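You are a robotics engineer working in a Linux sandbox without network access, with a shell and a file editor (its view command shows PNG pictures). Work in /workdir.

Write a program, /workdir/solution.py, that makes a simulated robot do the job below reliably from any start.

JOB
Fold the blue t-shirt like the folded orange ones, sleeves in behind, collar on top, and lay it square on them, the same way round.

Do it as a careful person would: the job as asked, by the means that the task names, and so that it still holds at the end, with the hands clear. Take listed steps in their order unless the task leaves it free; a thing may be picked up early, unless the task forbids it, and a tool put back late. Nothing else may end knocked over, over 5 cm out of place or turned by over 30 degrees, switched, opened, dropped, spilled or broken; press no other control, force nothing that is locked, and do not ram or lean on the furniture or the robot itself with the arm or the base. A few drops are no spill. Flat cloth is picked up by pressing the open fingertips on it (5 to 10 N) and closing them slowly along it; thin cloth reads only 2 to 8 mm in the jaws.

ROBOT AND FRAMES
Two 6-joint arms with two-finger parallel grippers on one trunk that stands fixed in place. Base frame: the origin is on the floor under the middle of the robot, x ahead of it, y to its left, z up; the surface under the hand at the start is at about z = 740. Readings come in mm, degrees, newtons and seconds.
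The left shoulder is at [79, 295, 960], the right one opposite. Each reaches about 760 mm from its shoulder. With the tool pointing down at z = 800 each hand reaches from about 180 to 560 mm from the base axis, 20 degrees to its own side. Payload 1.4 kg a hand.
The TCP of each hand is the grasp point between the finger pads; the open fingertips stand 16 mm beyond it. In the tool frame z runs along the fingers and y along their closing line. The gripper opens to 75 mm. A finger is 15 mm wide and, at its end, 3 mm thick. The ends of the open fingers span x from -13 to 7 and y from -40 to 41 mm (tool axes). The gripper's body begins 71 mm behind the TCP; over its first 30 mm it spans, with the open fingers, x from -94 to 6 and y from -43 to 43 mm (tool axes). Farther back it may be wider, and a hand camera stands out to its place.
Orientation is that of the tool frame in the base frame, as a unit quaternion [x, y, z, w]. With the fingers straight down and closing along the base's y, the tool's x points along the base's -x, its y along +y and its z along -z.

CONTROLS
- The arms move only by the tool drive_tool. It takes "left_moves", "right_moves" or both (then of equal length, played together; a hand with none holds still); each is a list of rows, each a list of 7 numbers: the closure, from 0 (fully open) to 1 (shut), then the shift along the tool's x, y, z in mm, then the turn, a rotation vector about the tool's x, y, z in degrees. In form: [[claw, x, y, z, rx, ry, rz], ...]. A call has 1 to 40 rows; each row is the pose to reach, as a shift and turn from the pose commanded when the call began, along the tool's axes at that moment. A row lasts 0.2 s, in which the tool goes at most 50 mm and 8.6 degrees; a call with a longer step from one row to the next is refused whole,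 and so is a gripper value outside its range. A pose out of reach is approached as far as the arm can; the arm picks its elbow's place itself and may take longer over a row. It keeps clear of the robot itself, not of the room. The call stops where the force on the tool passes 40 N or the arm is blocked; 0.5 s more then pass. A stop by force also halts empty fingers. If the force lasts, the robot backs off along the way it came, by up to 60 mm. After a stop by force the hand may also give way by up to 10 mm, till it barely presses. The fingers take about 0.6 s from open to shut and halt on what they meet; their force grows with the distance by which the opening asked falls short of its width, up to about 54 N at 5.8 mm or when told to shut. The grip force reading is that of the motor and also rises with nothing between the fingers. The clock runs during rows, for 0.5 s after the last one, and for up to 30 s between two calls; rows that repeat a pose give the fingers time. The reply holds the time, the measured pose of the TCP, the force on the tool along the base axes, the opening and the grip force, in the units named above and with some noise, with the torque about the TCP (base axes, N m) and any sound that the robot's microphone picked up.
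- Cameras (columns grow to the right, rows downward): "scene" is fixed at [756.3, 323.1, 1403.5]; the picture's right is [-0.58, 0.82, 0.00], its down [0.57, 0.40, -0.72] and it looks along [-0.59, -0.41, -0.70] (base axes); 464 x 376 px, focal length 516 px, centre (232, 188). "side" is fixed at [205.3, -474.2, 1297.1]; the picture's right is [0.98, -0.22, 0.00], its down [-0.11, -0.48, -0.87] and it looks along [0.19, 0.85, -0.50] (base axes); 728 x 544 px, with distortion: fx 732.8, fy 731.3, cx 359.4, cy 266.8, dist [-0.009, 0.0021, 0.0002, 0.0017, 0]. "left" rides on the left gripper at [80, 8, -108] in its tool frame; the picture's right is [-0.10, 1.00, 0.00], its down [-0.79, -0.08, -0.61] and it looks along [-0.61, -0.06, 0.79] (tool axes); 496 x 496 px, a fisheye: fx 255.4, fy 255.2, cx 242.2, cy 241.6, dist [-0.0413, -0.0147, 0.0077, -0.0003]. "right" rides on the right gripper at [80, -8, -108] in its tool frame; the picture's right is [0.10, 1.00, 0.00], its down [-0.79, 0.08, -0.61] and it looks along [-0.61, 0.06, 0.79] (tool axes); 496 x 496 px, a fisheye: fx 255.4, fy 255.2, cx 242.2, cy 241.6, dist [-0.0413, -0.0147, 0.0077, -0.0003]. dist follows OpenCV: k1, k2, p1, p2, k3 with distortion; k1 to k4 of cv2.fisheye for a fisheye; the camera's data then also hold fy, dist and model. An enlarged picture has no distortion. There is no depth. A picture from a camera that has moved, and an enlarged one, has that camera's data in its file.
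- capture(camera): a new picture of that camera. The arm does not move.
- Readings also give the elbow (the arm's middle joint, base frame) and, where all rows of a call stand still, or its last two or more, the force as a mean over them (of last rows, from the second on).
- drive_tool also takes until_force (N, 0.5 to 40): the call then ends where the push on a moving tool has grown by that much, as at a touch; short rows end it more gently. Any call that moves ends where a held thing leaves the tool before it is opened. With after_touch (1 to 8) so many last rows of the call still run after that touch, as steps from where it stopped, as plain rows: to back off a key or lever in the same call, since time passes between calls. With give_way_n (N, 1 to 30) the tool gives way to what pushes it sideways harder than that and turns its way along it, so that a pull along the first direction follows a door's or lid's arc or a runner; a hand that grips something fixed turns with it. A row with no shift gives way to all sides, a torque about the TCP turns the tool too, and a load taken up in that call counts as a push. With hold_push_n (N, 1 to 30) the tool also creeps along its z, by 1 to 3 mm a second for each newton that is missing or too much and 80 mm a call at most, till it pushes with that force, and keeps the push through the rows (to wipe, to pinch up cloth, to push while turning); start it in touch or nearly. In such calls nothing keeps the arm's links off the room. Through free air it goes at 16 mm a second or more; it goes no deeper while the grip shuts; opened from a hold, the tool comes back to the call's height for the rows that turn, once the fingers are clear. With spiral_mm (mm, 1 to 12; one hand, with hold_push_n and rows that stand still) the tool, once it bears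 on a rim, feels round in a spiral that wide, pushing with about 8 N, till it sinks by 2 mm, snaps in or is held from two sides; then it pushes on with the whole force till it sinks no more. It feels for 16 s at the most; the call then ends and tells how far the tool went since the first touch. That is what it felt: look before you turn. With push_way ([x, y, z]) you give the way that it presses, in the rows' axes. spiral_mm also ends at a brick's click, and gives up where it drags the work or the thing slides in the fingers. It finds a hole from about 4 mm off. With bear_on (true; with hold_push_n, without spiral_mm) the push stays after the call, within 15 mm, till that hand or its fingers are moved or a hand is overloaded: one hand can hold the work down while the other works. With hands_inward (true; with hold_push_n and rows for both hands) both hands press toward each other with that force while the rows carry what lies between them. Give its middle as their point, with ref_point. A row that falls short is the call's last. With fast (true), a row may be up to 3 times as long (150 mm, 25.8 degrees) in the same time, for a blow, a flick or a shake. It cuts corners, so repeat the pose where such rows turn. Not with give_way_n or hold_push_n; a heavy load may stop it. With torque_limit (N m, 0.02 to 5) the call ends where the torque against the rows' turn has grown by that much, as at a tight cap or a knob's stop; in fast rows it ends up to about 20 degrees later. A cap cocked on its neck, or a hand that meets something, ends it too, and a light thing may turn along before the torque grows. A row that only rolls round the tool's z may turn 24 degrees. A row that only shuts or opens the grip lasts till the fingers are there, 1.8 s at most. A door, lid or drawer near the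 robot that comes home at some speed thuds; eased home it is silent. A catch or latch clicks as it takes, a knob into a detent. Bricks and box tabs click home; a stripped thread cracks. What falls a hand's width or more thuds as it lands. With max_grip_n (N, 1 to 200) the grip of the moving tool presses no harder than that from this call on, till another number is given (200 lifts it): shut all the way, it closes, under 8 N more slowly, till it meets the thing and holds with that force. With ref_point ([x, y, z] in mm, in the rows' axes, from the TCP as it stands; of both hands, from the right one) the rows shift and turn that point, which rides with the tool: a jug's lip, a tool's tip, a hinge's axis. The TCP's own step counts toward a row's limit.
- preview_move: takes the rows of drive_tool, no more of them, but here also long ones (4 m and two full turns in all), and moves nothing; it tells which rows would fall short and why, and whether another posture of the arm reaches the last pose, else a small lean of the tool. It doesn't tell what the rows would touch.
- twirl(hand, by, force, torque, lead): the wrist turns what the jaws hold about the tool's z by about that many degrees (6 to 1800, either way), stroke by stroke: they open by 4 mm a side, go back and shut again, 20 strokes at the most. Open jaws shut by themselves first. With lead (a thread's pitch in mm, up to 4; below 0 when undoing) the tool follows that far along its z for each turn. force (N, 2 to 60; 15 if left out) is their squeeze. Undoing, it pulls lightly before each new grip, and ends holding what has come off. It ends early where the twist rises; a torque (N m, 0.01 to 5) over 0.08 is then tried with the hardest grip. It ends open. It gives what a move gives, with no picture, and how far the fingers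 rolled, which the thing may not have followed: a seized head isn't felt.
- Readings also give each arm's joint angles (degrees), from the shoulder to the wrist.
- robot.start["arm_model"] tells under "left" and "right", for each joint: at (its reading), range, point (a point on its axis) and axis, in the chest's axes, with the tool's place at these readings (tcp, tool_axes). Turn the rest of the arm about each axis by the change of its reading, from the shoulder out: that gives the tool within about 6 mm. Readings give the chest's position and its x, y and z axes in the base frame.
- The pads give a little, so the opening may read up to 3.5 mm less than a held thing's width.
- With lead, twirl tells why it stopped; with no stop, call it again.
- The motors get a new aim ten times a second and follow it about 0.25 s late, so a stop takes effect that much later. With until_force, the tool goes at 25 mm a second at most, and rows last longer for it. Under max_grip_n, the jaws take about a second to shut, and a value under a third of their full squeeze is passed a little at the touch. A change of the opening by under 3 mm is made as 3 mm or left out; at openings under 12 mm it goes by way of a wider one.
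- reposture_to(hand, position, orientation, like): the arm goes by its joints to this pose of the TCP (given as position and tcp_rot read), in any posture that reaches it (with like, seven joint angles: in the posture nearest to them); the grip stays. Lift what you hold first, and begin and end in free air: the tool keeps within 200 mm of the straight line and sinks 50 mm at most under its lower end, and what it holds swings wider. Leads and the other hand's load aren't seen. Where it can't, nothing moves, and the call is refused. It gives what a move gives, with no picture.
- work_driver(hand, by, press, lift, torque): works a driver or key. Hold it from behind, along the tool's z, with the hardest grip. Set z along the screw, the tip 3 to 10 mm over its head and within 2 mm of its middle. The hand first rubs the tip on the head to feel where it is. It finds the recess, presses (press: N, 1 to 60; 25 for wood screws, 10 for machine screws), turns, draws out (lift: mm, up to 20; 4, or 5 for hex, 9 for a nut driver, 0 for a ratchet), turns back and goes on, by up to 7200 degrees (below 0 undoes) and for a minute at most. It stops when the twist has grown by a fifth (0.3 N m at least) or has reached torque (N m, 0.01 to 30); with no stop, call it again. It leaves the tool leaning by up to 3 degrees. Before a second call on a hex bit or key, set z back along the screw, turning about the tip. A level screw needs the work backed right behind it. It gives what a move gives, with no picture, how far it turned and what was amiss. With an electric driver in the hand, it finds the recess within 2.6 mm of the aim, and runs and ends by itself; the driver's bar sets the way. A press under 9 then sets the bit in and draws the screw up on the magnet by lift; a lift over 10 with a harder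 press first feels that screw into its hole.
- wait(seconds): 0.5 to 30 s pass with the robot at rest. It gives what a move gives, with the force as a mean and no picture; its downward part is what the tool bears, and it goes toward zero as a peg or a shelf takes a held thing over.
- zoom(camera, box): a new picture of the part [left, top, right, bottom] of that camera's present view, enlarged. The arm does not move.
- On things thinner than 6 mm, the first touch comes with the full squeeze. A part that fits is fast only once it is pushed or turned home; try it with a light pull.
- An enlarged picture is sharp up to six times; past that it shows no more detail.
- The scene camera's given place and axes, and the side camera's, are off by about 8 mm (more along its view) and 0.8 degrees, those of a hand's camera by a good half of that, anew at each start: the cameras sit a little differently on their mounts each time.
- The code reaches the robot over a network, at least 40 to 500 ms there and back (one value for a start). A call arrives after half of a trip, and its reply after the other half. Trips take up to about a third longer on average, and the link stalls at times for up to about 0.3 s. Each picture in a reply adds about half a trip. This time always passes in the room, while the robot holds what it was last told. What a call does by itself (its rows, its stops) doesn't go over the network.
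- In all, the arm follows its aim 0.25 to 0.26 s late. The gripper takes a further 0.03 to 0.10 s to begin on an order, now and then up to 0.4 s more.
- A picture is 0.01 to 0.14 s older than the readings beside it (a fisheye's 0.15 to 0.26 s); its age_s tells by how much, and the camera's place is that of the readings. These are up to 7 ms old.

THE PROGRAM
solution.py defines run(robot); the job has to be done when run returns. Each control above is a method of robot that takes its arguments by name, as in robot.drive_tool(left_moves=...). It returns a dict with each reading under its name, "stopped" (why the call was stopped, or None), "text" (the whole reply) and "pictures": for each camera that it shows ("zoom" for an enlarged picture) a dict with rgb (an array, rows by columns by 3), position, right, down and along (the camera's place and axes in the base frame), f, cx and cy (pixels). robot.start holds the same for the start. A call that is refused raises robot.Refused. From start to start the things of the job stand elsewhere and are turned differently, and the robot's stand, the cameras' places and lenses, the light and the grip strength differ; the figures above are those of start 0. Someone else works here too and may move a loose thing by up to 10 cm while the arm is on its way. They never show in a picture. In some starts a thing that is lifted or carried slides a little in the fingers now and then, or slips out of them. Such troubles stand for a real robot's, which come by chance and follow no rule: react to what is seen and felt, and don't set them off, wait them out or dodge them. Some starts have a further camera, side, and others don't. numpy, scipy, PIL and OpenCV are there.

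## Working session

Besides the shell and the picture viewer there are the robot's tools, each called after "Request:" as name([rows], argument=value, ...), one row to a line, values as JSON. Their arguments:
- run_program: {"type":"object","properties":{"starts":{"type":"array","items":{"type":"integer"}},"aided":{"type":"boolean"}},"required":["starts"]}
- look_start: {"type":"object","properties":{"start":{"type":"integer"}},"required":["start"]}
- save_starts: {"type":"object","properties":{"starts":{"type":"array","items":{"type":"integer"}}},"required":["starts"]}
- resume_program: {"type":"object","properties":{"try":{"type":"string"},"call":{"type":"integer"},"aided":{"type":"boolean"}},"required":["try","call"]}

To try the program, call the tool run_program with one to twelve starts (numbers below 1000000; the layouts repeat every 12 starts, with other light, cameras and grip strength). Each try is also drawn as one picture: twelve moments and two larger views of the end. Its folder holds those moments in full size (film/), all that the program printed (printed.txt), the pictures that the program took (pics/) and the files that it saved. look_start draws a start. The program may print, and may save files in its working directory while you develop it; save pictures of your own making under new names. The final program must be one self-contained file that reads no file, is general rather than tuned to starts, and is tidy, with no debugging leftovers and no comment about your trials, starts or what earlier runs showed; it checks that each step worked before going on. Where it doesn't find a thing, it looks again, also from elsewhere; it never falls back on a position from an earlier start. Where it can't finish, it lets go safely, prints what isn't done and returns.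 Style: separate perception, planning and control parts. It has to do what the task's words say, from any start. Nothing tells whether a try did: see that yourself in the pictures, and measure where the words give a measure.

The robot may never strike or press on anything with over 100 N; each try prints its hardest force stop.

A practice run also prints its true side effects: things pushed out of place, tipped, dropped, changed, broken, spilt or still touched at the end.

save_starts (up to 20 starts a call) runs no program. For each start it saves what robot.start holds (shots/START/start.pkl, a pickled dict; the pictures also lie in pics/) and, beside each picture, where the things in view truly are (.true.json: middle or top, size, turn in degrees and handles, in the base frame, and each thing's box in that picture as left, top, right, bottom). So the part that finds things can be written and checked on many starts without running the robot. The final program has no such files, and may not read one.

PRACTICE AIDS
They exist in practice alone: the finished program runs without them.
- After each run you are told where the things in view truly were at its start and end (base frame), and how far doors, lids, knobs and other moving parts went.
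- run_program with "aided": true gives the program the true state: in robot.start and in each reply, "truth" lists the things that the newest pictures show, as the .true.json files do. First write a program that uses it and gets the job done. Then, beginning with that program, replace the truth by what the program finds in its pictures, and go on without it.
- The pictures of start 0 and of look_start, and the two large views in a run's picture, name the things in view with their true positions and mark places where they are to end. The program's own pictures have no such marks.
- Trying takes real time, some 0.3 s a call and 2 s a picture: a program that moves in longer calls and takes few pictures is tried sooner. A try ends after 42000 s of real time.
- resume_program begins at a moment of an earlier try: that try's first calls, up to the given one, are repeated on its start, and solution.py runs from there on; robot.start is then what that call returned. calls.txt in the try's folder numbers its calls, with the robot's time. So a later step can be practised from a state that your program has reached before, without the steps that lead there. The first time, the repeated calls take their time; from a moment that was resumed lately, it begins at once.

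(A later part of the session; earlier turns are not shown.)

```bash
cd /workdir; cat src/f_steps.py
```

```text
# ======================================================================================
# Planning: where to take hold of the shirt, and where to lay it
# ======================================================================================

# Distances of the two long folds from the shirt's middle. They are made narrow, as they spread while the shirt hangs.
HEM_FOLD, TOP_FOLD = 102.0, 97.0
FOLD_CREEP = 8.0  # a fold that is laid down comes to lie so far inside its pinches
SEAM, SLEEVE = 153.0, 200.0  # distances of other lines by which the shirt hangs straight
INSET = 20.0  # of a pinch from the cloth's edge
SIDE_INSET = 34.0  # of the pinches across the strip: they have to take the sides that are folded in
ACROSS_GAP = 120.0  # what that leaves between the hands
STACKING_COST = 1.5  # at most, for the pile to count as within reach of both hands
CROWDING_COST = 3.0  # at most, for it to count as out of the way


@dataclass
class Hold:
    """Two spots by which to hang the shirt."""
    kind: str
    cost: float
    spots: np.ndarray
    closings: tuple
    upright: float = 0.0  # how surely the first spot is on the hem and the second on the top edge above it
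    hang: float = 440.0
    body: np.ndarray = None  # in a lengthwise hold, the way from the held line to the shirt's middle
    slack: bool = True  # whether there may be cloth to pull out between the spots

    @property
    def lengthwise(self):
        return self.body is not None

    @property
    def width(self):
        return NARROW if self.lengthwise else WIDE


def lengthwise_holds(lie):
    """Along a fold line or a side seam: hung from these, the rest of the shirt falls straight. A shirt that has to
    be turned over is held near its seam, since what is outside the hands falls over its front."""
    fold = (HEM_FOLD + FOLD_CREEP, TOP_FOLD + FOLD_CREEP)
    lines = [(side, hem, top) for side in (1, -1) for hem in (fold[0], SEAM, max(lie.hem_corner(side) - INSET, 60))
             for top in (fold[1], SEAM, SLEEVE)]
    for side, hem, top in lines:
        ends, misses = lie.line(side * hem, side * top)
        way, on_fold = unit(ends[1] - ends[0]), (hem, top) == fold
        if norm(ends[1] - ends[0]) > 280:
            cost = 1.5 * (not on_fold if lie.survey.face_up else top < SEAM) + 0.7 * (top == SLEEVE) + abs(top - hem) / 120
            cost += (np.maximum(misses - 8, 0) / [12 if on_fold else 45, 18]).sum()
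            cost += 4.5 * (1 - lie.wing(side)) + max(650 - lie.trust, 0) / 150
            yield Hold("fold" if on_fold else "seam", cost, ends + np.outer([INSET, -INSET], way), (bearing(way) + 90,) * 2,
                       1.0, SLEEVE_TIP[0] + (hem + 3 * top) / 4 - 22, -side * lie.spread.across, misses.max() > 15 or not on_fold)


def corner_worths(corners, laid):
    """How likely each corner of the outline is one of the shirt's own: it is sharp and thin, or it hung lowest."""
    worths = np.clip((np.array([corner.sharpness for corner in corners]) - 50) / 90, 0, 1)
    if laid:
        tips = np.array([corner.tip for corner in corners])
        for end, thickness in zip(laid.ends, laid.thicknesses):
            worths += (norm(tips - end) < 80) * np.interp(thickness, [4.0, 6.0], [0.2, -0.3])
        worths = np.maximum(worths, 1.3 * (laid.depth(tips) / max(laid.depth(tips).max(), 120)) ** 4)
    return worths


def corner_roles(lie, laid, tips):
    """How surely each tip is a corner of the hem, how surely a sleeve, and on which side of the shirt it is. Between
    hands wide apart either the whole hem hangs down from the sleeves, or one sleeve does, far from the other."""
    if laid and laid.gap > 440 and lie.spread.score < 560:
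        depths, sides = laid.depth(tips), (tips - np.mean(laid.ends, 0)) @ left_of(laid.trail)
        lowest, held = 1.0 * (depths > 0.88 * depths.max()), 1.0 * (norm(tips[:, None] - laid.ends).min(1) < 80)
        if np.ptp(sides[lowest > 0]) > 270:
            return lowest, held, sides
        return 0 * lowest, (depths == depths.max()) + held * (sides * sides[depths.argmax()] < 0), sides
    own = lie.spread.own(tips)
    hems, sleeves = (lie.known * np.clip(1.4 - norm(np.c_[abs(own[:, 0]), own[:, 1]] - point) / reach, 0, 1)
                     for point, reach in ((HEM_CORNER, 80), (SLEEVE_TIP, 130)))
    return hems, sleeves, own[:, 0]


def outline_holds(lie, laid):
    """By two corners of the outline with little cloth beyond their line; best are a corner of the hem and the tip of
    the sleeve above it, next best both sleeves."""
    corners, cloth = lie.survey.corners(), lie.survey.grid.points[lie.survey.mask][::9]
    tips, worths = np.array([corner.tip for corner in corners]), corner_worths(corners, laid)
    hems, sleeves, sides = corner_roles(lie, laid, tips)
    by_sleeves = np.interp(lie.survey.area, [112e3, 124e3], [-1.0, 0.8])
    for i, j in itertools.combinations(np.argsort(sleeves - hems), 2):
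        apart, flank = norm(tips[i] - tips[j]), (sides[i] * sides[j] > 0) * hems[i] * sleeves[j]
        beyond = 0.5 - abs(np.mean((cloth - tips[i]) @ left_of(tips[j] - tips[i]) > 0) - 0.5)
        cost = (np.interp(apart, [130, 330, 400, 600], [8.3, 7.0, 7.0, 7.4]) - worths[i] - worths[j] - 2.2 * flank
                + np.interp(sleeves[i] * sleeves[j], [0, 1], [3 * beyond, by_sleeves]) + 0.3 * hems[i] * hems[j])
        if apart > 130:
            yield Hold("outline", cost, np.array([corners[k].tip + 26 * corners[k].inward for k in (i, j)]),
                       tuple(bearing(corners[k].inward) + 90 for k in (i, j)), flank)


def possible_holds(lie, laid):
    """All holds; those along the edge that was held last, which has not been shaken out, cost more."""
    holds = [*outline_holds(lie, laid), *(lengthwise_holds(lie) if lie.known else ())]
    return [replace(hold, cost=hold.cost + 1.8 * bool(laid and laid.depth(hold.spots).max() < 90)) for hold in holds]


def second_fold(lie, tolerance):
    """The spots and the way to the body for the second long fold, if the first is made and the rest lies well."""
    if not (lie.known and lie.survey.face_up):
        return None
    side, heights = max((1, -1), key=lie.wing), np.linspace(40, 400, 10)
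    edge = np.array([lie.survey.shape.stretch(lie.spread.on_table((0, v)), -side * lie.spread.across)[1] for v in heights])
    line = np.polyfit(heights, edge, 1)
    hem, top = np.polyval(line, [0, top_edge(TOP_FOLD)])
    ends, misses = lie.line(side * (2 * HEM_FOLD - hem), side * (2 * TOP_FOLD - top))
    flaws = [abs(edge - np.polyval(line, heights)).max() / 14, abs(hem - HEM_FOLD) / 24, abs(top - TOP_FOLD) / 16,
             lie.panel_flaw(-side * 75, side * 115) / 18, misses.max() / 22, (1 - lie.wing(side)) / 0.35,
             (PRINT_AREA - lie.survey.print_area) / 1800]
    print('flaws', np.round(flaws, 2), round(hem), round(top))  # DEV
    if max(flaws) > tolerance:
        return None
    return ends + np.outer([INSET, -INSET], unit(ends[1] - ends[0])), -side * lie.spread.across


def cross_section(survey, box, along):
    """The span from edge to edge of the garment, `along` from its box's middle."""
    right, left = np.median([survey.shape.stretch(box.point(along + step, 0), left_of(box.along)) for step in (0, 15, 30)], 0)
    return Span(box.point(along, (right + left) / 2), box.angle, left - right)


def across_pinch(space, span, scoop=False):
    """The cost and the poses of pinching there, the hands facing each other and a little ahead. To scoop up a fold,
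    they slide onto it."""
    spots, sides = [span.place(hand) for hand in HANDS], np.array([1.0, -1.0])
    if space.calibration.table.outside(spots).max() > -20:
        return np.inf, None
    if scoop:
        return space.together(spots, span.angle + 15 * sides, 10, span.angle - 75 * sides, GRIP * heading(span.angle), (20, 20))
    return space.together(spots, span.angle + 5 * sides, 15, tilts=(20, 20))


def halving_toes(held):
    """Hung by its middle, the strip flares toward the collar. A skew pinch narrows one half and widens the other."""
    return np.interp(held.skews, [-10, 0, 20], [32, 24, 18])


def stacking_toes(held, flare):
    """Hung by its fold, the shirt flares more than it did; here a skew pinch narrows both halves."""
    return np.clip(15 + flare / 2 - held.skews, 0, 30)


def overreach(spans, ahead):
    """The cost of holding cloth aloft so far ahead of the spans: a stretched arm cannot turn its fingers inward."""
    return sum(np.maximum(norm(spans.place(hand, ahead) - shoulder(hand)[:2]) - 660, 0) / 55 for hand in HANDS) ** 2


def swept(spans, trail, hang):
    """The part of the table that the cloth and the fingers pass over in a lay."""
    return Rectangle(spans.moved(trail * (hang / 2 - 35)).middle, spans.angle, hang + 70, spans.gap + 50)


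def trailed(way, pull, distance, box):
    """Which way a garment's edge leads once it has been drawn so far in the direction `pull`."""
    arm = box.length / 2 - GRIP / 2
    pivot = arm + (box.length ** 2 + box.width ** 2) / (13 * arm)
    return pull + 2 * np.degrees(np.arctan(np.tan(np.radians(wrap(way - pull)) / 2) * np.exp(-distance / pivot)))


@dataclass
class Lay:
    """Where the hands end when they lay the cloth, and how far ahead of that they begin."""
    span: Span
    travel: float
    cost: float


@dataclass
class Tow:
    """One hand's pinch on an edge, and the stops through which it draws it."""
    hand: str
    pose: np.ndarray
    stops: list


class Planner:
    """Chooses poses and places so that each step is in reach and leaves the next one in reach."""

    def __init__(self, space, pile_home):
        self.space, self.table, self.pile_home = space, space.calibration.table, pile_home
        self.mover = PileMover(space.calibration)
        self.reach = functools.partial(holding_reach, space.calibration)
        self._halving_cost = functools.lru_cache(None)(self._halving_cost)

    def home(self):
        """A good place to lay the shirt, however it is held."""
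        return self.lay(Hold("any", 0.0, None, None), 400.0, 1)

    def collar_bias(self):
        """By how much the first long fold is harder with the collar in the left hand than in the right."""
        fold = Hold("fold", 0.0, None, None, 1.0, SLEEVE_TIP[0] + TOP_FOLD - 15, np.zeros(2))
        left, right = (np.mean([min(self.lay(fold, 425.0, trail, hand).cost, 8) for trail in (1, -1)]) for hand in HANDS)
        return np.clip(left - right, -1.4, 1.4)

    @staticmethod
    def _spans(gap, turns, step):
        angle, x, y = (a.ravel() for a in np.meshgrid(turns, np.arange(80.0, 720, step), np.arange(-640.0, 641, step)))
        return Span(np.c_[x, y], angle, gap)

    def _lay_costs(self, spans, trail, hang, yaws):
        """For each span, the cost and the travel of laying there; `yaws` gives a hand's choice of yaws at a place."""
        def cost(height, ahead):
            return sum(self.reach(hand, height).cost(place, *yaws(hand, place))
                       for hand in HANDS for place in [spans.place(hand, trail * ahead)])

        travels = hang + np.array([25.0, 0, -25, -55, -90, -130])
        starts = np.array([cost(50 * round(hang / 50 + 0.4), travel) + (max(hang + 25 - travel, 0) / 55) ** 2 for travel in travels])
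        cloth = Rectangle(spans.moved(trail * 0.37 * hang).middle, spans.angle, 0.84 * hang, spans.gap + 30)
        costs = cost(12, 0) + cost(12, -55) + starts.min(0) + overhang(self.table, cloth.corners()).sum(0)
        if self.space.pile:
            costs += crowding(swept(spans, trail, hang), self.space.pile)
        return costs, trail * travels[starts.argmin(0)]

    def _pinch_costs(self, spans, *closings):
        return sum(self.reach(hand, 0).cost(place, *(closing + turn for closing in closings for turn in (90, -90)))
                   + 4 * overhang(self.table, place, 25) for hand in HANDS for place in [spans.place(hand)])

    def lay(self, hold, gap, trail, collar=None):
        """Where to lay the held shirt; with `collar`, the hand at that end, this makes the first long fold."""
        spans = self._spans(gap, np.arange(-60.0, 61, 5), 20)
        if hold.lengthwise:
            costs, travels = self._lay_costs(spans, trail, hold.hang, lambda *_: (spans.angle + 90, spans.angle - 90))
            beyond = hold.hang - SLEEVE_TIP[0] + TOP_FOLD - (15 if collar else 0)
            costs += self._pinch_costs(spans.moved(trail * beyond, 425 - gap), spans.angle)
        else:
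            costs, travels = self._lay_costs(spans, trail, hold.hang, lambda hand, place: [outward(hand, place)])
            costs += 0.3 * self._pinch_costs(spans.moved(trail * 300, 400 - gap), *(spans.angle + np.c_[[0, 45, 90, 135]]))
        if collar:
            middles, ups = spans.moved(trail * (TOP_FOLD - GRIP)).middle, spans.angle + 90 * SIDE[collar]
            index, cost = cheapest(costs, lambda i: min(self.halving_cost(middles[i], ups[i]), 7.0), 1500)
        else:
            index, cost = costs.argmin(), costs.min()
        return Lay(spans.pick(index), travels[index], cost)

    def spreading(self, lie, holds, start):
        """The first of these holds that is in reach: it, the poses that pinch it, its lay, and the hand at the collar
        if this makes the first long fold."""
        def bias(hold):
            collar = min(HANDS, key=lambda hand: norm(hold.spots - [shoulder(OTHER[hand])[:2], shoulder(hand)[:2]]).max())
            return hold.upright * abs(unit(hold.spots[1] - hold.spots[0])[0]) * SIDE[collar] * self.collar_bias / 2

        for hold in sorted(holds, key=lambda hold: hold.cost + bias(hold)):
            for cost, poses, lay, collar in sorted(self._ways_to_hold(hold, lie.survey.face_up), key=lambda way: way[0]):
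                route = Route(self.space, start)
                add_pinch(route, poses, hold.width)
                add_lift(route, 80)
                add_carry(route, lay.span.moved(0.45 * lay.travel), hold.hang + 70, QUICK)
                add_lay(route, lay.span, lay.travel, hold.hang, 12)
                if route.possible():
                    return hold, poses, lay, collar
        return None

    def widened(self, lay, hold, gap, collar, start):
        """The lay anew for a shirt that has been pulled out to `gap`; a slacker one if the arms have no room for that."""
        for gap in np.linspace(gap, lay.span.gap, 4):
            found = self.lay(hold, gap, np.sign(lay.travel), collar)
            found.span = replace(found.span, yaws=lay.span.yaws, limit=lay.span.limit)
            route = Route(self.space, start)
            add_lay(route, found.span, found.travel, hold.hang, 8)
            if route.possible():
                return found
        return lay

    def fetching(self, survey):
        """The hand that best reaches a corner of the outline, and its pose there."""
        options = [(cost - corner.sharpness / 60, hand, pose) for corner in survey.corners() for hand in HANDS
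                   for stance in [self.space.stance(hand, corner.tip + 32 * corner.inward, bearing(corner.inward) + 90, 60)]
                   for cost, pose in zip(stance.costs[:1], stance.poses)]
        if not options:
            raise Unreachable("the shirt is out of reach")
        return min(options, key=lambda option: option[0])[1:]

    def _ways_to_hold(self, hold, face_up):
        play = {"fold": 20, "seam": 40, "outline": 60}[hold.kind]
        for order in ([0, 1], [1, 0]):
            spots, closings = hold.spots[order], np.array(hold.closings)[order]
            span = Span.between(*spots)
            if abs(wrap(span.angle)) > 125 or not self.space.together(spots, closings, play)[1]:
                continue
            trail, collar = 1, None
            if hold.lengthwise:
                trail = np.sign(hold.body @ heading(span.angle)) * (1 if face_up else -1)
                collar = HANDS[order.index(1)] if hold.kind == "fold" and face_up else None
            lay = self.lay(hold, max(span.gap + 8, 400), trail, collar)
            turn = wrap(lay.span.angle - span.angle)
            wishes = [outward(hand, lay.span.place(hand, min(lay.travel / 2, 0))) for hand in HANDS]
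            if hold.lengthwise:
                wishes = [wish + wrap(lay.span.angle + 90 - wish, 180) for wish in wishes]
            cost, poses = self.space.together(spots, closings, play, np.array(wishes) - turn)
            if poses:
                limit = 105 if hold.lengthwise else np.interp(span.gap, [150, 250], [25, 50])
                lay.span = replace(lay.span, gap=span.gap + 8, yaws=Span.held_by(poses).yaws, limit=limit)
                cost += hold.upright * self.collar_bias * order[0]
                yield cost + lay.cost + abs(turn) / 90, poses, lay, collar

    def tucking(self, spots, body):
        """The poses that pinch the second long fold, and which way of their span the body lies."""
        ways = [self.space.together(spots[order] + GRIP * body, [bearing(body)] * 2, 20, slide=GRIP * body)
                for order in ([0, 1], [1, 0]) if abs(wrap(Span.between(*spots[order]).angle)) < 110]
        _, poses = min(ways, key=lambda way: way[0])
        if not poses:
            raise Unreachable("the second long fold is out of reach")
        return poses, np.sign(body @ heading(Span.held_by(poses).angle))

    def halving_cost(self, middle, up):
        """The cost of pinching across a strip at `middle`, with some room for it lying a little elsewhere."""
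        return max(self._halving_cost(*np.round((middle + off * heading(up + 90)) / 20).astype(int).tolist(), round(wrap(up) / 5))
                   for off in (-12, 12))

    def _halving_cost(self, x, y, up):
        return across_pinch(self.space, Span(20.0 * np.array([x, y]), 5.0 * up, ACROSS_GAP - 8))[0]

    def halving(self, span, width, start):
        """The poses that pinch across the strip at this span, and its lay; nothing if that is out of reach."""
        _, poses = across_pinch(self.space, span)
        if not poses:
            return None
        lay = self.packet_lay(Span.held_by(poses), width)
        route = Route(self.space, start)
        add_pinch(route, poses, WIDE)
        add_halving(route, lay)
        return (poses, lay) if route.possible() else None

    def packet_lay(self, held, width):
        """Where to lay the shirt that hangs by its middle, so that both hands can take it to the pile from there."""
        spans = self._spans(held.gap + TAUT, np.arange(-100.0, 101, 5), 20)
        spans = replace(spans, yaws=held.yaws, tilts=held.tilts, toes=halving_toes(held))
        yaws = dict(zip(HANDS, held.yaws))
        costs, travels = self._lay_costs(spans, 1, HALF_HANG, lambda hand, place: [
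            natural_yaw(hand, place, spans.angle + yaws[hand], spans.limit)])
        for hand in HANDS:
            off = wrap(spans.angle + yaws[hand] - outward(hand, spans.place(hand)))
            costs += (np.maximum(abs(off) - spans.limit, 0) / 25) ** 2
        costs += overreach(spans, travels)
        packets = Rectangle(spans.moved(HALF_HANG - FOLDED_LENGTH / 2).middle, spans.angle, FOLDED_LENGTH, width)
        near = np.nonzero(costs < costs.min() + 8)[0]
        folds = spans.pick(near)
        crowded = Space(self.space.calibration, replace(self.berth, length=self.berth.length + 40, width=self.berth.width + 40))
        costs = (costs[near] + np.minimum(self._inward_cost(folds, 0, 10, -GRIP - 15), 8)
                 + (wrap(folds.angle - self.berth.angle) / 60) ** 2 + crowding(packets.pick(near), self.berth, 50))

        def tightness(index):
            poses = folds.pick(index).poses(self.space, 15)
            pickup, _ = across_pinch(crowded, replace(folds.pick(index).moved(-5), gap=held.gap), scoop=True)
            return max(8 - self.space.margins(np.array([poses[hand] for hand in HANDS])).min(), 0) ** 2 / 16 + min(pickup, 8)

        index, cost = cheapest(costs, tightness, 400)
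        return Lay(folds.pick(index), travels[near[index]], cost)

    def _hitch_cost(self, hand, hitch, way):
        return np.maximum(*(self.reach(hand, 0).cost(hitch + out * heading(way), way + 90, way - 90) for out in (0, GRIP)))

    def _inward_cost(self, spans, height, *aheads):
        """The cost of both hands standing at the spans, and ahead of them, with their fingers sloping toward each other."""
        return sum(np.max([self.reach(hand, height).cost(spans.place(hand, ahead), spans.angle - 90 * SIDE[hand],
                                                   spans.angle - 70 * SIDE[hand]) for ahead in aheads], 0) for hand in HANDS)

    def stacking_cost(self, piles):
        """The cost of laying the folded shirt on a pile that stands there."""
        spans = Span(piles.point(FOLDED_LENGTH / 2 - HALF_HANG, 0), piles.angle, ACROSS_GAP + TAUT)
        return np.sqrt(overreach(spans, HALF_HANG)) + np.minimum(
            self._inward_cost(spans, PILE_HEIGHT + 15, 0, -NARROW)
            + self._inward_cost(spans, PILE_HEIGHT + HALF_HANG + 25, HALF_HANG + 5), 5)

    def _shoves(self, goal_cost, garment):
        """The pushes that leave the pile well placed, and where it can be pushed home from."""
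        def way_back(end):
            cost = self.mover.homing(end, self.pile_home, depth=1)[0]
            return 0.6 * max((cost if cost < 7 else self.mover.homing(end, self.pile_home)[0]) - 4, 0)

        return self.mover.plan(self.space.pile, goal_cost, garment, extra=way_back)[1]

    def clearing(self, garment):
        """The pushes that take the pile from where the shirt is best spread, if it is much in the way."""
        free = Planner(Space(self.space.calibration), None).home
        if self.home.cost < free.cost + CROWDING_COST:
            return []
        return self._shoves(lambda piles: np.minimum(crowding(piles, swept(free.span, 1, free.travel), 0), 40), garment)

    def berthing(self, garment=None):
        """The pushes to where both hands reach over the pile, even if it ends a little off."""
        def cost(piles):
            return 2 * sum(self.stacking_cost(replace(piles, centre=piles.point(8, 8 * side), angle=piles.angle + 5 * side))
                           for side in (1, -1))

        return self._shoves(cost, garment) if self.stacking_cost(self.space.pile) > STACKING_COST else []

    def berth(self):
        """Where the pile will stand once both hands reach over it; the far end of their reach is left for the shirt."""
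        pile, spans = self.space.pile, self._spans(0.0, np.arange(-60.0, 61, 15), 20)
        packets = Rectangle(spans.middle, spans.angle, pile.length + 40, pile.width + 40)
        costs = (self.stacking_cost(packets) + 2 * overhang(self.table, packets.corners(), -15).sum(0) + crowding(packets, pile)
                 - norm(packets.centre - pile.centre) / 300)
        shoves = self.berthing(packets.pick(costs.argmin()))
        return shoves[-1].goal if shoves else self.space.pile

    def stacking(self, fold):
        """The poses that pinch the folded shirt at this fold."""
        _, poses = across_pinch(self.space, fold, scoop=True)
        if not poses:
            raise Unreachable("the folded shirt is out of reach")
        return poses

    def pile_lay(self, packet, held):
        """The lay that brings the shirt, pinched at this span, square onto the pile; and how far it hangs."""
        pile, along = self.space.pile, packet.local(held.middle)[0]
        span = replace(held, middle=pile.point(along + 5, 0), angle=pile.angle, floor=PILE_HEIGHT)
        hang = packet.length / 2 - along
        return Lay(span.moved(wider=TAUT), hang + 5, 0.0), hang

    def haul(self, garment, edges, next_cost):
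        """The straight tow along the table, by one of these edges, that leaves the garment best for the next step."""
        options = []
        for turn in edges:
            box = leading_with(garment, turn)
            arm = box.length / 2 - GRIP
            hitch = box.point(arm, 0)
            off, distance = (a.ravel() for a in np.meshgrid(np.arange(-90.0, 91, 7.5), np.arange(30.0, 451, 30)))
            costs = distance / 300 + (off / 60) ** 2
            for share in (0.5, 1.0):
                end = hitch + share * distance[:, None] * heading(box.angle + off)
                way = trailed(box.angle, box.angle + off, share * distance, box)
                moved = Rectangle(end - arm * heading(way), way, box.length, box.width)
                costs += crowding(moved, self.space.pile) / 2 + overhang(self.table, moved.corners(), -40).sum(0) / 4
            costs += np.maximum(35 - self.space.pile.outside(end + 70 * heading(way)), 0) / 6
            for hand in HANDS:
                reach = (self._hitch_cost(hand, hitch[None], box.angle)
                         + self.reach(hand, 12).cost(end + 55 * heading(way), *(way + np.array([[60], [90], [120], [-60], [-90], [-120]]))))
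                index, cost = cheapest(costs + reach, lambda i: next_cost(leading_with(moved.pick(i), -turn)))
                options.append((cost, hand, hitch, box.angle, off[index], distance[index], box))
        cost, hand, hitch, way, off, distance, box = min(options, key=lambda option: option[0])
        if cost == np.inf:
            raise Unreachable("the shirt cannot be drawn to where both hands reach it")
        return self._tow(hand, [(hitch + run * heading(way + off), 16.0, trailed(way, way + off, run, box))
                                for run in distance * np.array([0, 0.1, 0.4, 0.7, 1])])

    def _tow(self, hand, stops):
        (hitch, _, way), (end, _, last_way) = stops[0], stops[-1]
        wish = outward(hand, (hitch + end) / 2) - wrap(last_way - way) / 2
        stance = self.space.stance(hand, hitch, way, 20, wish + wrap(way + 90 - wish, 180), -GRIP * heading(way))
        if not len(stance.costs):
            raise Unreachable("the edge of the shirt is out of reach")
        return Tow(hand, stance.poses[0], stops)
```

```bash
cd /workdir; cat src/g_control.py src/h_job.py
```

```text
# ======================================================================================
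# Control: the arms and their cameras
# ======================================================================================

MAX_ROWS, MAX_CALL_TURN, PLAIN_SHIFT, PLAIN_TURN = 40, 160.0, 49.5, 8.5


class Stopped(Failure):
    """A move did not run to its end."""


class Arms:
    """Plays rows of true poses on the robot, and takes pictures with the hands' cameras."""

    def __init__(self, robot, calibration):
        self.robot, self.calibration = robot, calibration
        self.space = Space(calibration)
        self.reply = robot.start
        self.aims = [self._read_frame(hand) for hand in HANDS]
        self.take_bearings()

    def _read_frame(self, hand):
        return (np.array(self.reply[hand + "_position"], float),
                Rotation.from_quat(self.reply[hand + "_tcp_rot"]).as_matrix())

    def _read_joints(self, hand):
        return np.delete(np.array(self.reply[hand + "_joint angles"], float), 2)

    def pose(self, hand):
        return self.calibration.true_pose(hand, self._read_joints(hand))

    def opening(self, hand):
        return self.reply[hand + "_grip_width"]

    def holds_cloth(self, hand):
        return 1.2 < self.opening(hand) < 16

    def take_bearings(self):
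        """Go on from where the hands truly are."""
        widths = np.array([min(self.opening(hand), OPENING) for hand in HANDS])
        self.row = Row(np.array([self.pose(hand) for hand in HANDS]), widths * (widths > 16), np.zeros(2))

    def picture(self, hand, box=None):
        if box is None:
            data = self.robot.capture(camera=hand)["pictures"][hand]
        else:
            data = self.robot.zoom(camera=hand, box=box)["pictures"]["zoom"]
        return self.calibration.locate(Picture(hand, data, self._read_joints(hand)))

    @contextlib.contextmanager
    def route(self, rise=0.0):
        """A route from where the hands are, to be filled with legs; it is played, higher by `rise`, as the block ends."""
        route = Route(self.space, self.row)
        yield route
        self.play([replace(row, poses=lifted(row.poses, rise)) for row in route.rows()])

    def open_jaws(self):
        self.reply = self.robot.drive_tool(left_moves=[[0.0] * 7] * 3, right_moves=[[0.0] * 7] * 3)
        self.take_bearings()

    def _aims(self, row):
        """The TCP frames to command so that the soft arms truly stand and push as the row says."""
        aims = []
        for hand, pose, push in zip(HANDS, row.poses, row.pushes):
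            joints = joints_for(hand, pose)
            tip, axes = tool_frame(hand, self.calibration.readings_for(hand, joints) + yielding(hand, joints, push))
            aims.append((tip - FINGERTIP * axes[:, 2], axes))
        return aims

    def play(self, rows):
        while rows:
            moves, aims, fast = ([], []), self.aims, False
            for row in rows[:MAX_ROWS]:
                ahead = self._aims(row)
                turns = [turn_between(old[1], new[1]) for old, new in zip(self.aims, ahead)]
                if norm(np.array(turns)).max() > MAX_CALL_TURN:
                    break
                for i, (place, axes) in enumerate(ahead):
                    origin, frame = self.aims[i]
                    fast |= norm(place - aims[i][0]) > PLAIN_SHIFT or norm(turn_between(aims[i][1], axes)) > PLAIN_TURN
                    moves[i].append(np.r_[1 - row.widths[i] / OPENING, frame.T @ (place - origin), turns[i]].tolist())
                aims = ahead
            self._drive(moves, bool(fast), aims, rows[len(moves[0]) - 1])
            rows = rows[len(moves[0]):]

    def _drive(self, moves, fast, aims, last):
        preview = self.robot.preview_move(left_moves=moves[0], right_moves=moves[1])["text"]
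        if "fall short" in preview:
            raise Unreachable(preview)
        self.reply = self.robot.drive_tool(left_moves=moves[0], right_moves=moves[1], fast=fast)
        self.aims, self.row = aims, last
        if self.reply["stopped"] or "out of reach" in self.reply["text"]:
            self.aims = [self._read_frame(hand) for hand in HANDS]
            self.take_bearings()
            raise Stopped(self.reply["stopped"] or "a hand fell short")


# ======================================================================================
# The job. Each step looks whether the one before it worked, acts, and names the step that follows.
# ======================================================================================

MAX_STEPS = 56  # after so many the shirt is not spread again
LAST_STEPS = 14  # so many more may finish what is begun
STEPS_TO_REFOLD = 12
FLARE = 15.0  # by so much the folded shirt gets narrower as it is carried to the pile
PILE_RIM = np.array([6.0, 8.0])  # by so much the rounded pile is longer and wider than it looks


class Job:
    def __init__(self, robot):
        self.calibration = Calibration(robot.start)
        self.arms = Arms(robot, self.calibration)
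        self.space = self.arms.space
        self.planner = self.laid = self.pile_home = self.stacked = None
        self.whereabouts = np.array([450.0, 0.0])
        self.random = np.random.default_rng(0)
        self.steps, self.lays, self.tried, self.pushed = 0, 0, [], False
        self.undone = "the blue shirt is not folded"

    def do(self):
        self.get_bearings()
        self.go_on(self.spread)
        if self.pile_astray:
            self.steps = MAX_STEPS
            self.go_on(self.restore)

    def go_on(self, step):
        """Take step after step. One that fails is tried again with more care, and at last given up for an earlier one."""
        failures = 0
        while step and self.steps < MAX_STEPS + LAST_STEPS * (step not in (self.fetch, self.spread)):
            self.steps += 1
            self.space.caution = 7.0 * (failures % 3)
            try:
                step, failures = step(), 0
            except (Failure, self.arms.robot.Refused) as trouble:
                print(f"{step.__name__}: {trouble}")
                self.set_down()
                failures += 1
                if failures % 3 == 0 and step != self.restore:
                    step = self.fetch if step == self.spread else self.spread

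    @property
    def tolerance(self):
        """How large a flaw is let pass on the way: more as the chances to do better run out."""
        return np.interp(self.steps, [MAX_STEPS / 3, MAX_STEPS], [1.0, 1.3])

    def varied(self, hold):
        """The hold at a cost that keeps the job from going round in circles."""
        whim = np.clip(0.15 * (len(self.tried) - 5), 0, 2.0) * self.random.random()
        stale = 0.6 * hold.lengthwise * max(self.tried[-5:].count(hold.kind) - 1, 0)
        return replace(hold, cost=hold.cost + stale + whim * (hold.kind != "fold"))

    # ---- Looking ----

    def take_pictures(self, poses):
        with self.arms.route() as route:
            route.move({hand: poses.get(hand, survey_pose(hand, self.whereabouts)) for hand in HANDS}, QUICK)
            route.pause(2)
        return [self.arms.picture(hand) for hand in poses]

    def sweep(self):
        return [picture for joints in SWEEP
                for picture in self.take_pictures({hand: pose_at(hand, np.array(joints, float)) for hand in HANDS})]

    def search(self, colour, heights, pictures=None):
        """Roughly where the garment of this colour is, from the picture of a sweep that shows the most of it."""
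        surveys = [Survey([picture], self.calibration.table, colour, heights) for picture in pictures or self.sweep()]
        found = [survey for survey in surveys if survey.found]
        if not found:
            raise Failure(f"nothing {colour.__name__} is on the table")
        return np.median([survey.centre for survey in found], axis=0)

    def get_bearings(self):
        pictures = self.sweep()
        if self.calibration.fit(pictures) < 0.6 and self.calibration.fit(self.sweep()) < 0.4:
            raise Failure("the table's edges are not clear")
        self.arms.take_bearings()
        pictures = [self.calibration.locate(picture) for picture in pictures]
        self.whereabouts = self.search(Picture.blue, FLAT, pictures)
        self.look_at_pile(self.search(Picture.orange, PILED, pictures))

    def survey(self, poses, colour, heights):
        pictures = self.take_pictures(poses)
        survey = Survey(pictures, self.calibration.table, colour, heights)
        if survey.found:
            outline = at_height(survey.outline, heights[-1])
            pictures = [self.arms.picture(picture.hand, picture.box_around(outline)) for picture in pictures]
            survey = Survey(pictures, self.calibration.table, colour, heights)
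        return survey

    def overlook(self, place):
        near = min(HANDS, key=lambda hand: norm(place - shoulder(hand)[:2]))
        return {near: overlook_pose(self.space, near, place)}

    def look_at_pile(self, place):
        for _ in range(3):
            survey = self.survey(self.overlook(place), Picture.orange, PILED)
            if survey.found and survey.face_up and not survey.cut_off:
                seen = Rectangle.around(survey.outline).facing(survey.centre - survey.print_centre)
                self.space.pile = Rectangle(seen.centre, seen.angle, *PILE_RIM + [seen.length, seen.width])
                if not self.pushed:
                    self.pile_home = self.space.pile
                self.planner = Planner(self.space, self.pile_home)
                return
            place = survey.centre if survey.found else self.search(Picture.orange, PILED)
        raise Failure("the pile of orange shirts was not found")

    def look_at_shirt(self, heights=FLAT):
        for attempt in range(3):
            poses = {} if heights == STACKED else {hand: survey_pose(hand, self.whereabouts) for hand in HANDS}
            if attempt == 1 or not poses:
                poses.update(self.overlook(self.whereabouts))
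            survey = self.survey(poses, Picture.blue, heights)
            self.whereabouts = survey.centre if survey.found else self.search(Picture.blue, FLAT)
            if survey.found and (attempt == 2 or not survey.cut_off):
                return survey
        raise Failure("the blue shirt was not found")

    # ---- Handling ----

    def pinch(self, poses, width, slide=(0.0, 0.0)):
        with self.arms.route() as route:
            add_pinch(route, poses, width, slide)
        if not all(self.arms.holds_cloth(hand) for hand in poses):
            raise Failure("a pinch came up empty")

    def pull_taut(self, span, height):
        """Spread the hands till they lag behind their aim; returns the length of the cloth between them."""
        gap = span.gap
        while span.gap - gap < 24 and span.gap < 600:
            span = span.moved(wider=55)
            try:
                with self.arms.route() as route:
                    route.move(span.poses(self.space, height), BRISK)
                    route.pause(1)
            except Unreachable:
                break
            gap = norm(self.arms.pose("left")[:3] - self.arms.pose("right")[:3])
        return gap - 8

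    def tow(self, tow):
        self.pinch({tow.hand: tow.pose}, NARROW, -(GRIP - 3) * heading(tow.stops[0][2]))
        with self.arms.route() as route:
            add_tow(route, tow.hand, tow.stops)
        self.whereabouts = tow.stops[-1][0] - 100 * heading(tow.stops[-1][2])

    def shove(self, shove):
        """Feel for the table beside the pile, then push along it."""
        hand = shove.pusher.hand
        with self.arms.route() as route:
            add_probe(route, hand, backed(shove.poses[0]), shove.pusher.width)
        self.space.pile, self.pushed = None, True
        try:
            with self.arms.route(np.clip(self.arms.pose(hand)[2] - TABLE_Z, -14, 3) - 1) as route:
                add_shove(route, hand, shove.poses)
        finally:
            self.space.pile = shove.end

    def set_down(self):
        """After a mishap: lay on the table whatever still hangs from a hand, open the jaws and lift them."""
        for _ in range(3):
            self.arms.take_bearings()
            holding = [hand for hand in HANDS if self.arms.holds_cloth(hand) and self.arms.pose(hand)[2] > TABLE_Z + 100]
            try:
                with self.arms.route() as route:
                    route.jaws([hand for hand in HANDS if hand not in holding], OPENING)
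                    route.pause(2)
                    if holding:
                        add_lowering(route, holding[-1], self.planner.home.span)
                        self.whereabouts = self.planner.home.span.moved(150).middle
                    route.move({hand: lifted(route.end(hand), max(TABLE_Z + 130 - route.end(hand)[2], 0)) for hand in HANDS}, BRISK)
                return
            except Failure as trouble:
                print(f"letting go: {trouble}")
        self.arms.open_jaws()

    @property
    def pile_astray(self):
        return self.pushed and misplacement(self.space.pile, self.pile_home) > 1.5

    # ---- Steps ----

    def fetch(self, survey=None):
        """One hand takes the shirt by a corner and lays it where both hands reach it."""
        hand, pose = self.planner.fetching(survey or self.look_at_shirt(STACKED if self.stacked else FLAT))
        self.laid = self.stacked = None
        self.undone, self.whereabouts = "the blue shirt is not folded", self.planner.home.span.moved(70).middle
        with self.arms.route() as route:
            route.move({OTHER[hand]: parked(OTHER[hand])}, QUICK)
        self.pinch({hand: pose}, WIDE)
        with self.arms.route() as route:
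            route.shift([hand], [0, 0, 60], BRISK)
            add_lowering(route, hand, self.planner.home.span)
        return self.spread

    def spread(self, survey=None):
        """Hang the shirt from both hands, shake it and lay it out; from a fold line, this makes the first long fold."""
        survey = survey or self.look_at_shirt()
        if self.space.pile.outside(survey.outline).min() < -25:
            return self.fetch(survey)
        shoves = self.planner.clearing(Rectangle.around(survey.outline))
        if shoves:
            self.shove(shoves[0])
            self.look_at_pile(self.space.pile.centre)
            return self.spread
        lie = Lie(survey, self.laid)
        plan = self.planner.spreading(lie, [self.varied(hold) for hold in possible_holds(lie, self.laid)], self.arms.row)
        if not plan:
            return self.fetch(survey)
        hold, poses, lay, collar = plan
        self.tried.append(hold.kind)
        self.pinch(poses, hold.width)
        self.laid, thicknesses = None, [self.arms.opening(hand) for hand in HANDS]
        hanging, height = lay.span.moved(0.45 * lay.travel, -12), hold.hang + 70
        with self.arms.route() as route:
            add_lift(route, 80)
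            add_carry(route, hanging, height, QUICK)
        if hold.slack:
            hanging = replace(hanging, gap=self.pull_taut(hanging, height) - 10)
            lay = self.planner.widened(lay, hold, hanging.gap + 10, collar, self.arms.row)
        with self.arms.route() as route:
            route.move(hanging.poses(self.space, height), BRISK)
            add_shakes(route, hanging, height)
            add_lay(route, lay.span, lay.travel, hold.hang, 8 if hold.lengthwise else 13)
        self.laid = Laid([lay.span.place(hand) for hand in HANDS], thicknesses, np.sign(lay.travel) * heading(lay.span.angle))
        self.whereabouts = lay.span.moved(0.45 * lay.travel).middle
        return self.tuck if collar else self.spread

    def tuck(self):
        """Fold the second side in behind, which leaves a strip."""
        survey = self.look_at_shirt()
        fold = second_fold(Lie(survey, self.laid), self.tolerance)
        if fold is None:
            return self.spread(survey)
        poses, way = self.planner.tucking(*fold)
        self.pinch(poses, NARROW, GRIP * fold[1])
        self.laid = None
        with self.arms.route() as route:
            add_tuck(route, Span.held_by(poses), way)
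        self.tried = []
        return self.halve

    def halve(self):
        """Lift the strip by its middle and lay it with the lower half underneath."""
        survey = self.look_at_shirt(FOLDED)
        strip = survey.face_up and survey.frame(survey.print_centre - survey.centre)
        if not strip or strip_flaw(survey, strip) > self.tolerance:
            return self.spread(survey)
        waist = cross_section(survey, strip, strip.length / 2 - FOLDED_LENGTH * min(strip.length / 462, 1))
        plan = self.planner.halving(waist.moved(wider=-2 * SIDE_INSET), strip.width + 15, self.arms.row)
        if not plan:
            self.tow(self.planner.haul(strip, (0, 180), lambda moved: self.planner.halving_cost(moved.centre, moved.angle)))
            return self.halve
        poses, lay = plan
        self.pinch(poses, WIDE)
        with self.arms.route() as route:
            add_halving(route, lay)
        self.whereabouts, self.lays = lay.span.moved(HALF_HANG / 2).middle, 0
        return self.stack

    def stack(self):
        """Push the pile to where both hands reach over it, and lay the folded shirt on it."""
        survey = self.look_at_shirt(FOLDED)
        packet = survey.face_up and survey.frame(survey.centre - survey.print_centre)
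        flared = replace(self.space.pile, width=self.space.pile.width + FLARE)
        if not packet or packet_flaw(survey, packet, flared) > 1.3 * self.tolerance:
            return self.spread(survey)
        self.undone = "the folded blue shirt is not on the pile"
        self.look_at_pile(self.space.pile.centre)
        shoves = self.planner.berthing(packet)
        if shoves:
            self.shove(shoves[0])
            return self.stack
        return self.lay_on_pile(survey, packet)

    def lay_on_pile(self, survey, packet):
        fold, chest = (cross_section(survey, packet, along - packet.length / 2) for along in (GRIP + 8, 175))
        poses = self.planner.stacking(fold.moved(wider=-2 * SIDE_INSET))
        self.pinch(poses, NARROW, (GRIP - 3) * packet.along)
        held = Span.held_by({hand: self.arms.pose(hand) for hand in HANDS})
        held = replace(held, floor=self.space.ground(packet.centre), toes=stacking_toes(held, chest.gap - fold.gap))
        self.stacked = None
        with self.arms.route() as route:
            add_stacking(route, held, *self.planner.pile_lay(packet, held))
        self.lays += 1
        return self.inspect

    def look_at_stack(self):
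        """See the shirt on the pile; the pile under it has moved as the shirt has."""
        self.whereabouts = self.space.pile.centre
        survey = self.look_at_shirt(STACKED)
        packet = survey.frame(self.space.pile.along)
        self.stacked = self.stacked or (self.space.pile, packet)
        self.space.pile = self.stacked[0].carried(self.stacked[1], packet)
        return survey, packet

    def inspect(self):
        """See whether the shirt is neat and lies square on the pile; if it is only askew, lay it again."""
        survey, packet = self.look_at_stack()
        if not survey.face_up or packet_flaw(survey, packet, self.space.pile) > 1:
            self.undone = "the blue shirt is not neatly folded"
        elif stack_flaw(survey, self.space.pile) > 1:
            self.undone = "the blue shirt does not lie square on the pile"
            if self.lays < 3:
                return self.lay_on_pile(survey, packet)
        else:
            self.undone = None
        return self.restore

    def restore(self):
        """Push the pile back to where it stood. If the shirt on it will not do, begin again."""
        if self.stacked:
            garment = None
            self.look_at_stack()
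        else:
            garment = Rectangle.around(self.look_at_shirt().outline)
            self.look_at_pile(self.space.pile.centre)
        shoves = self.pushed and self.planner.mover.homing(self.space.pile, self.pile_home, garment)[1]
        if shoves:
            self.shove(shoves[0])
            return self.restore
        return self.fetch if self.undone and self.steps < MAX_STEPS - STEPS_TO_REFOLD else None


def run(robot):
    job = Job(robot)
    try:
        job.do()
    except (Failure, robot.Refused) as trouble:
        print(f"Gave up: {trouble}")
    job.set_down()
    print(f"Not done: {job.undone}." if job.undone else "The blue shirt lies folded on the pile.")
    if job.pile_astray:
        print("Not done: the pile is not back where it stood.")
```

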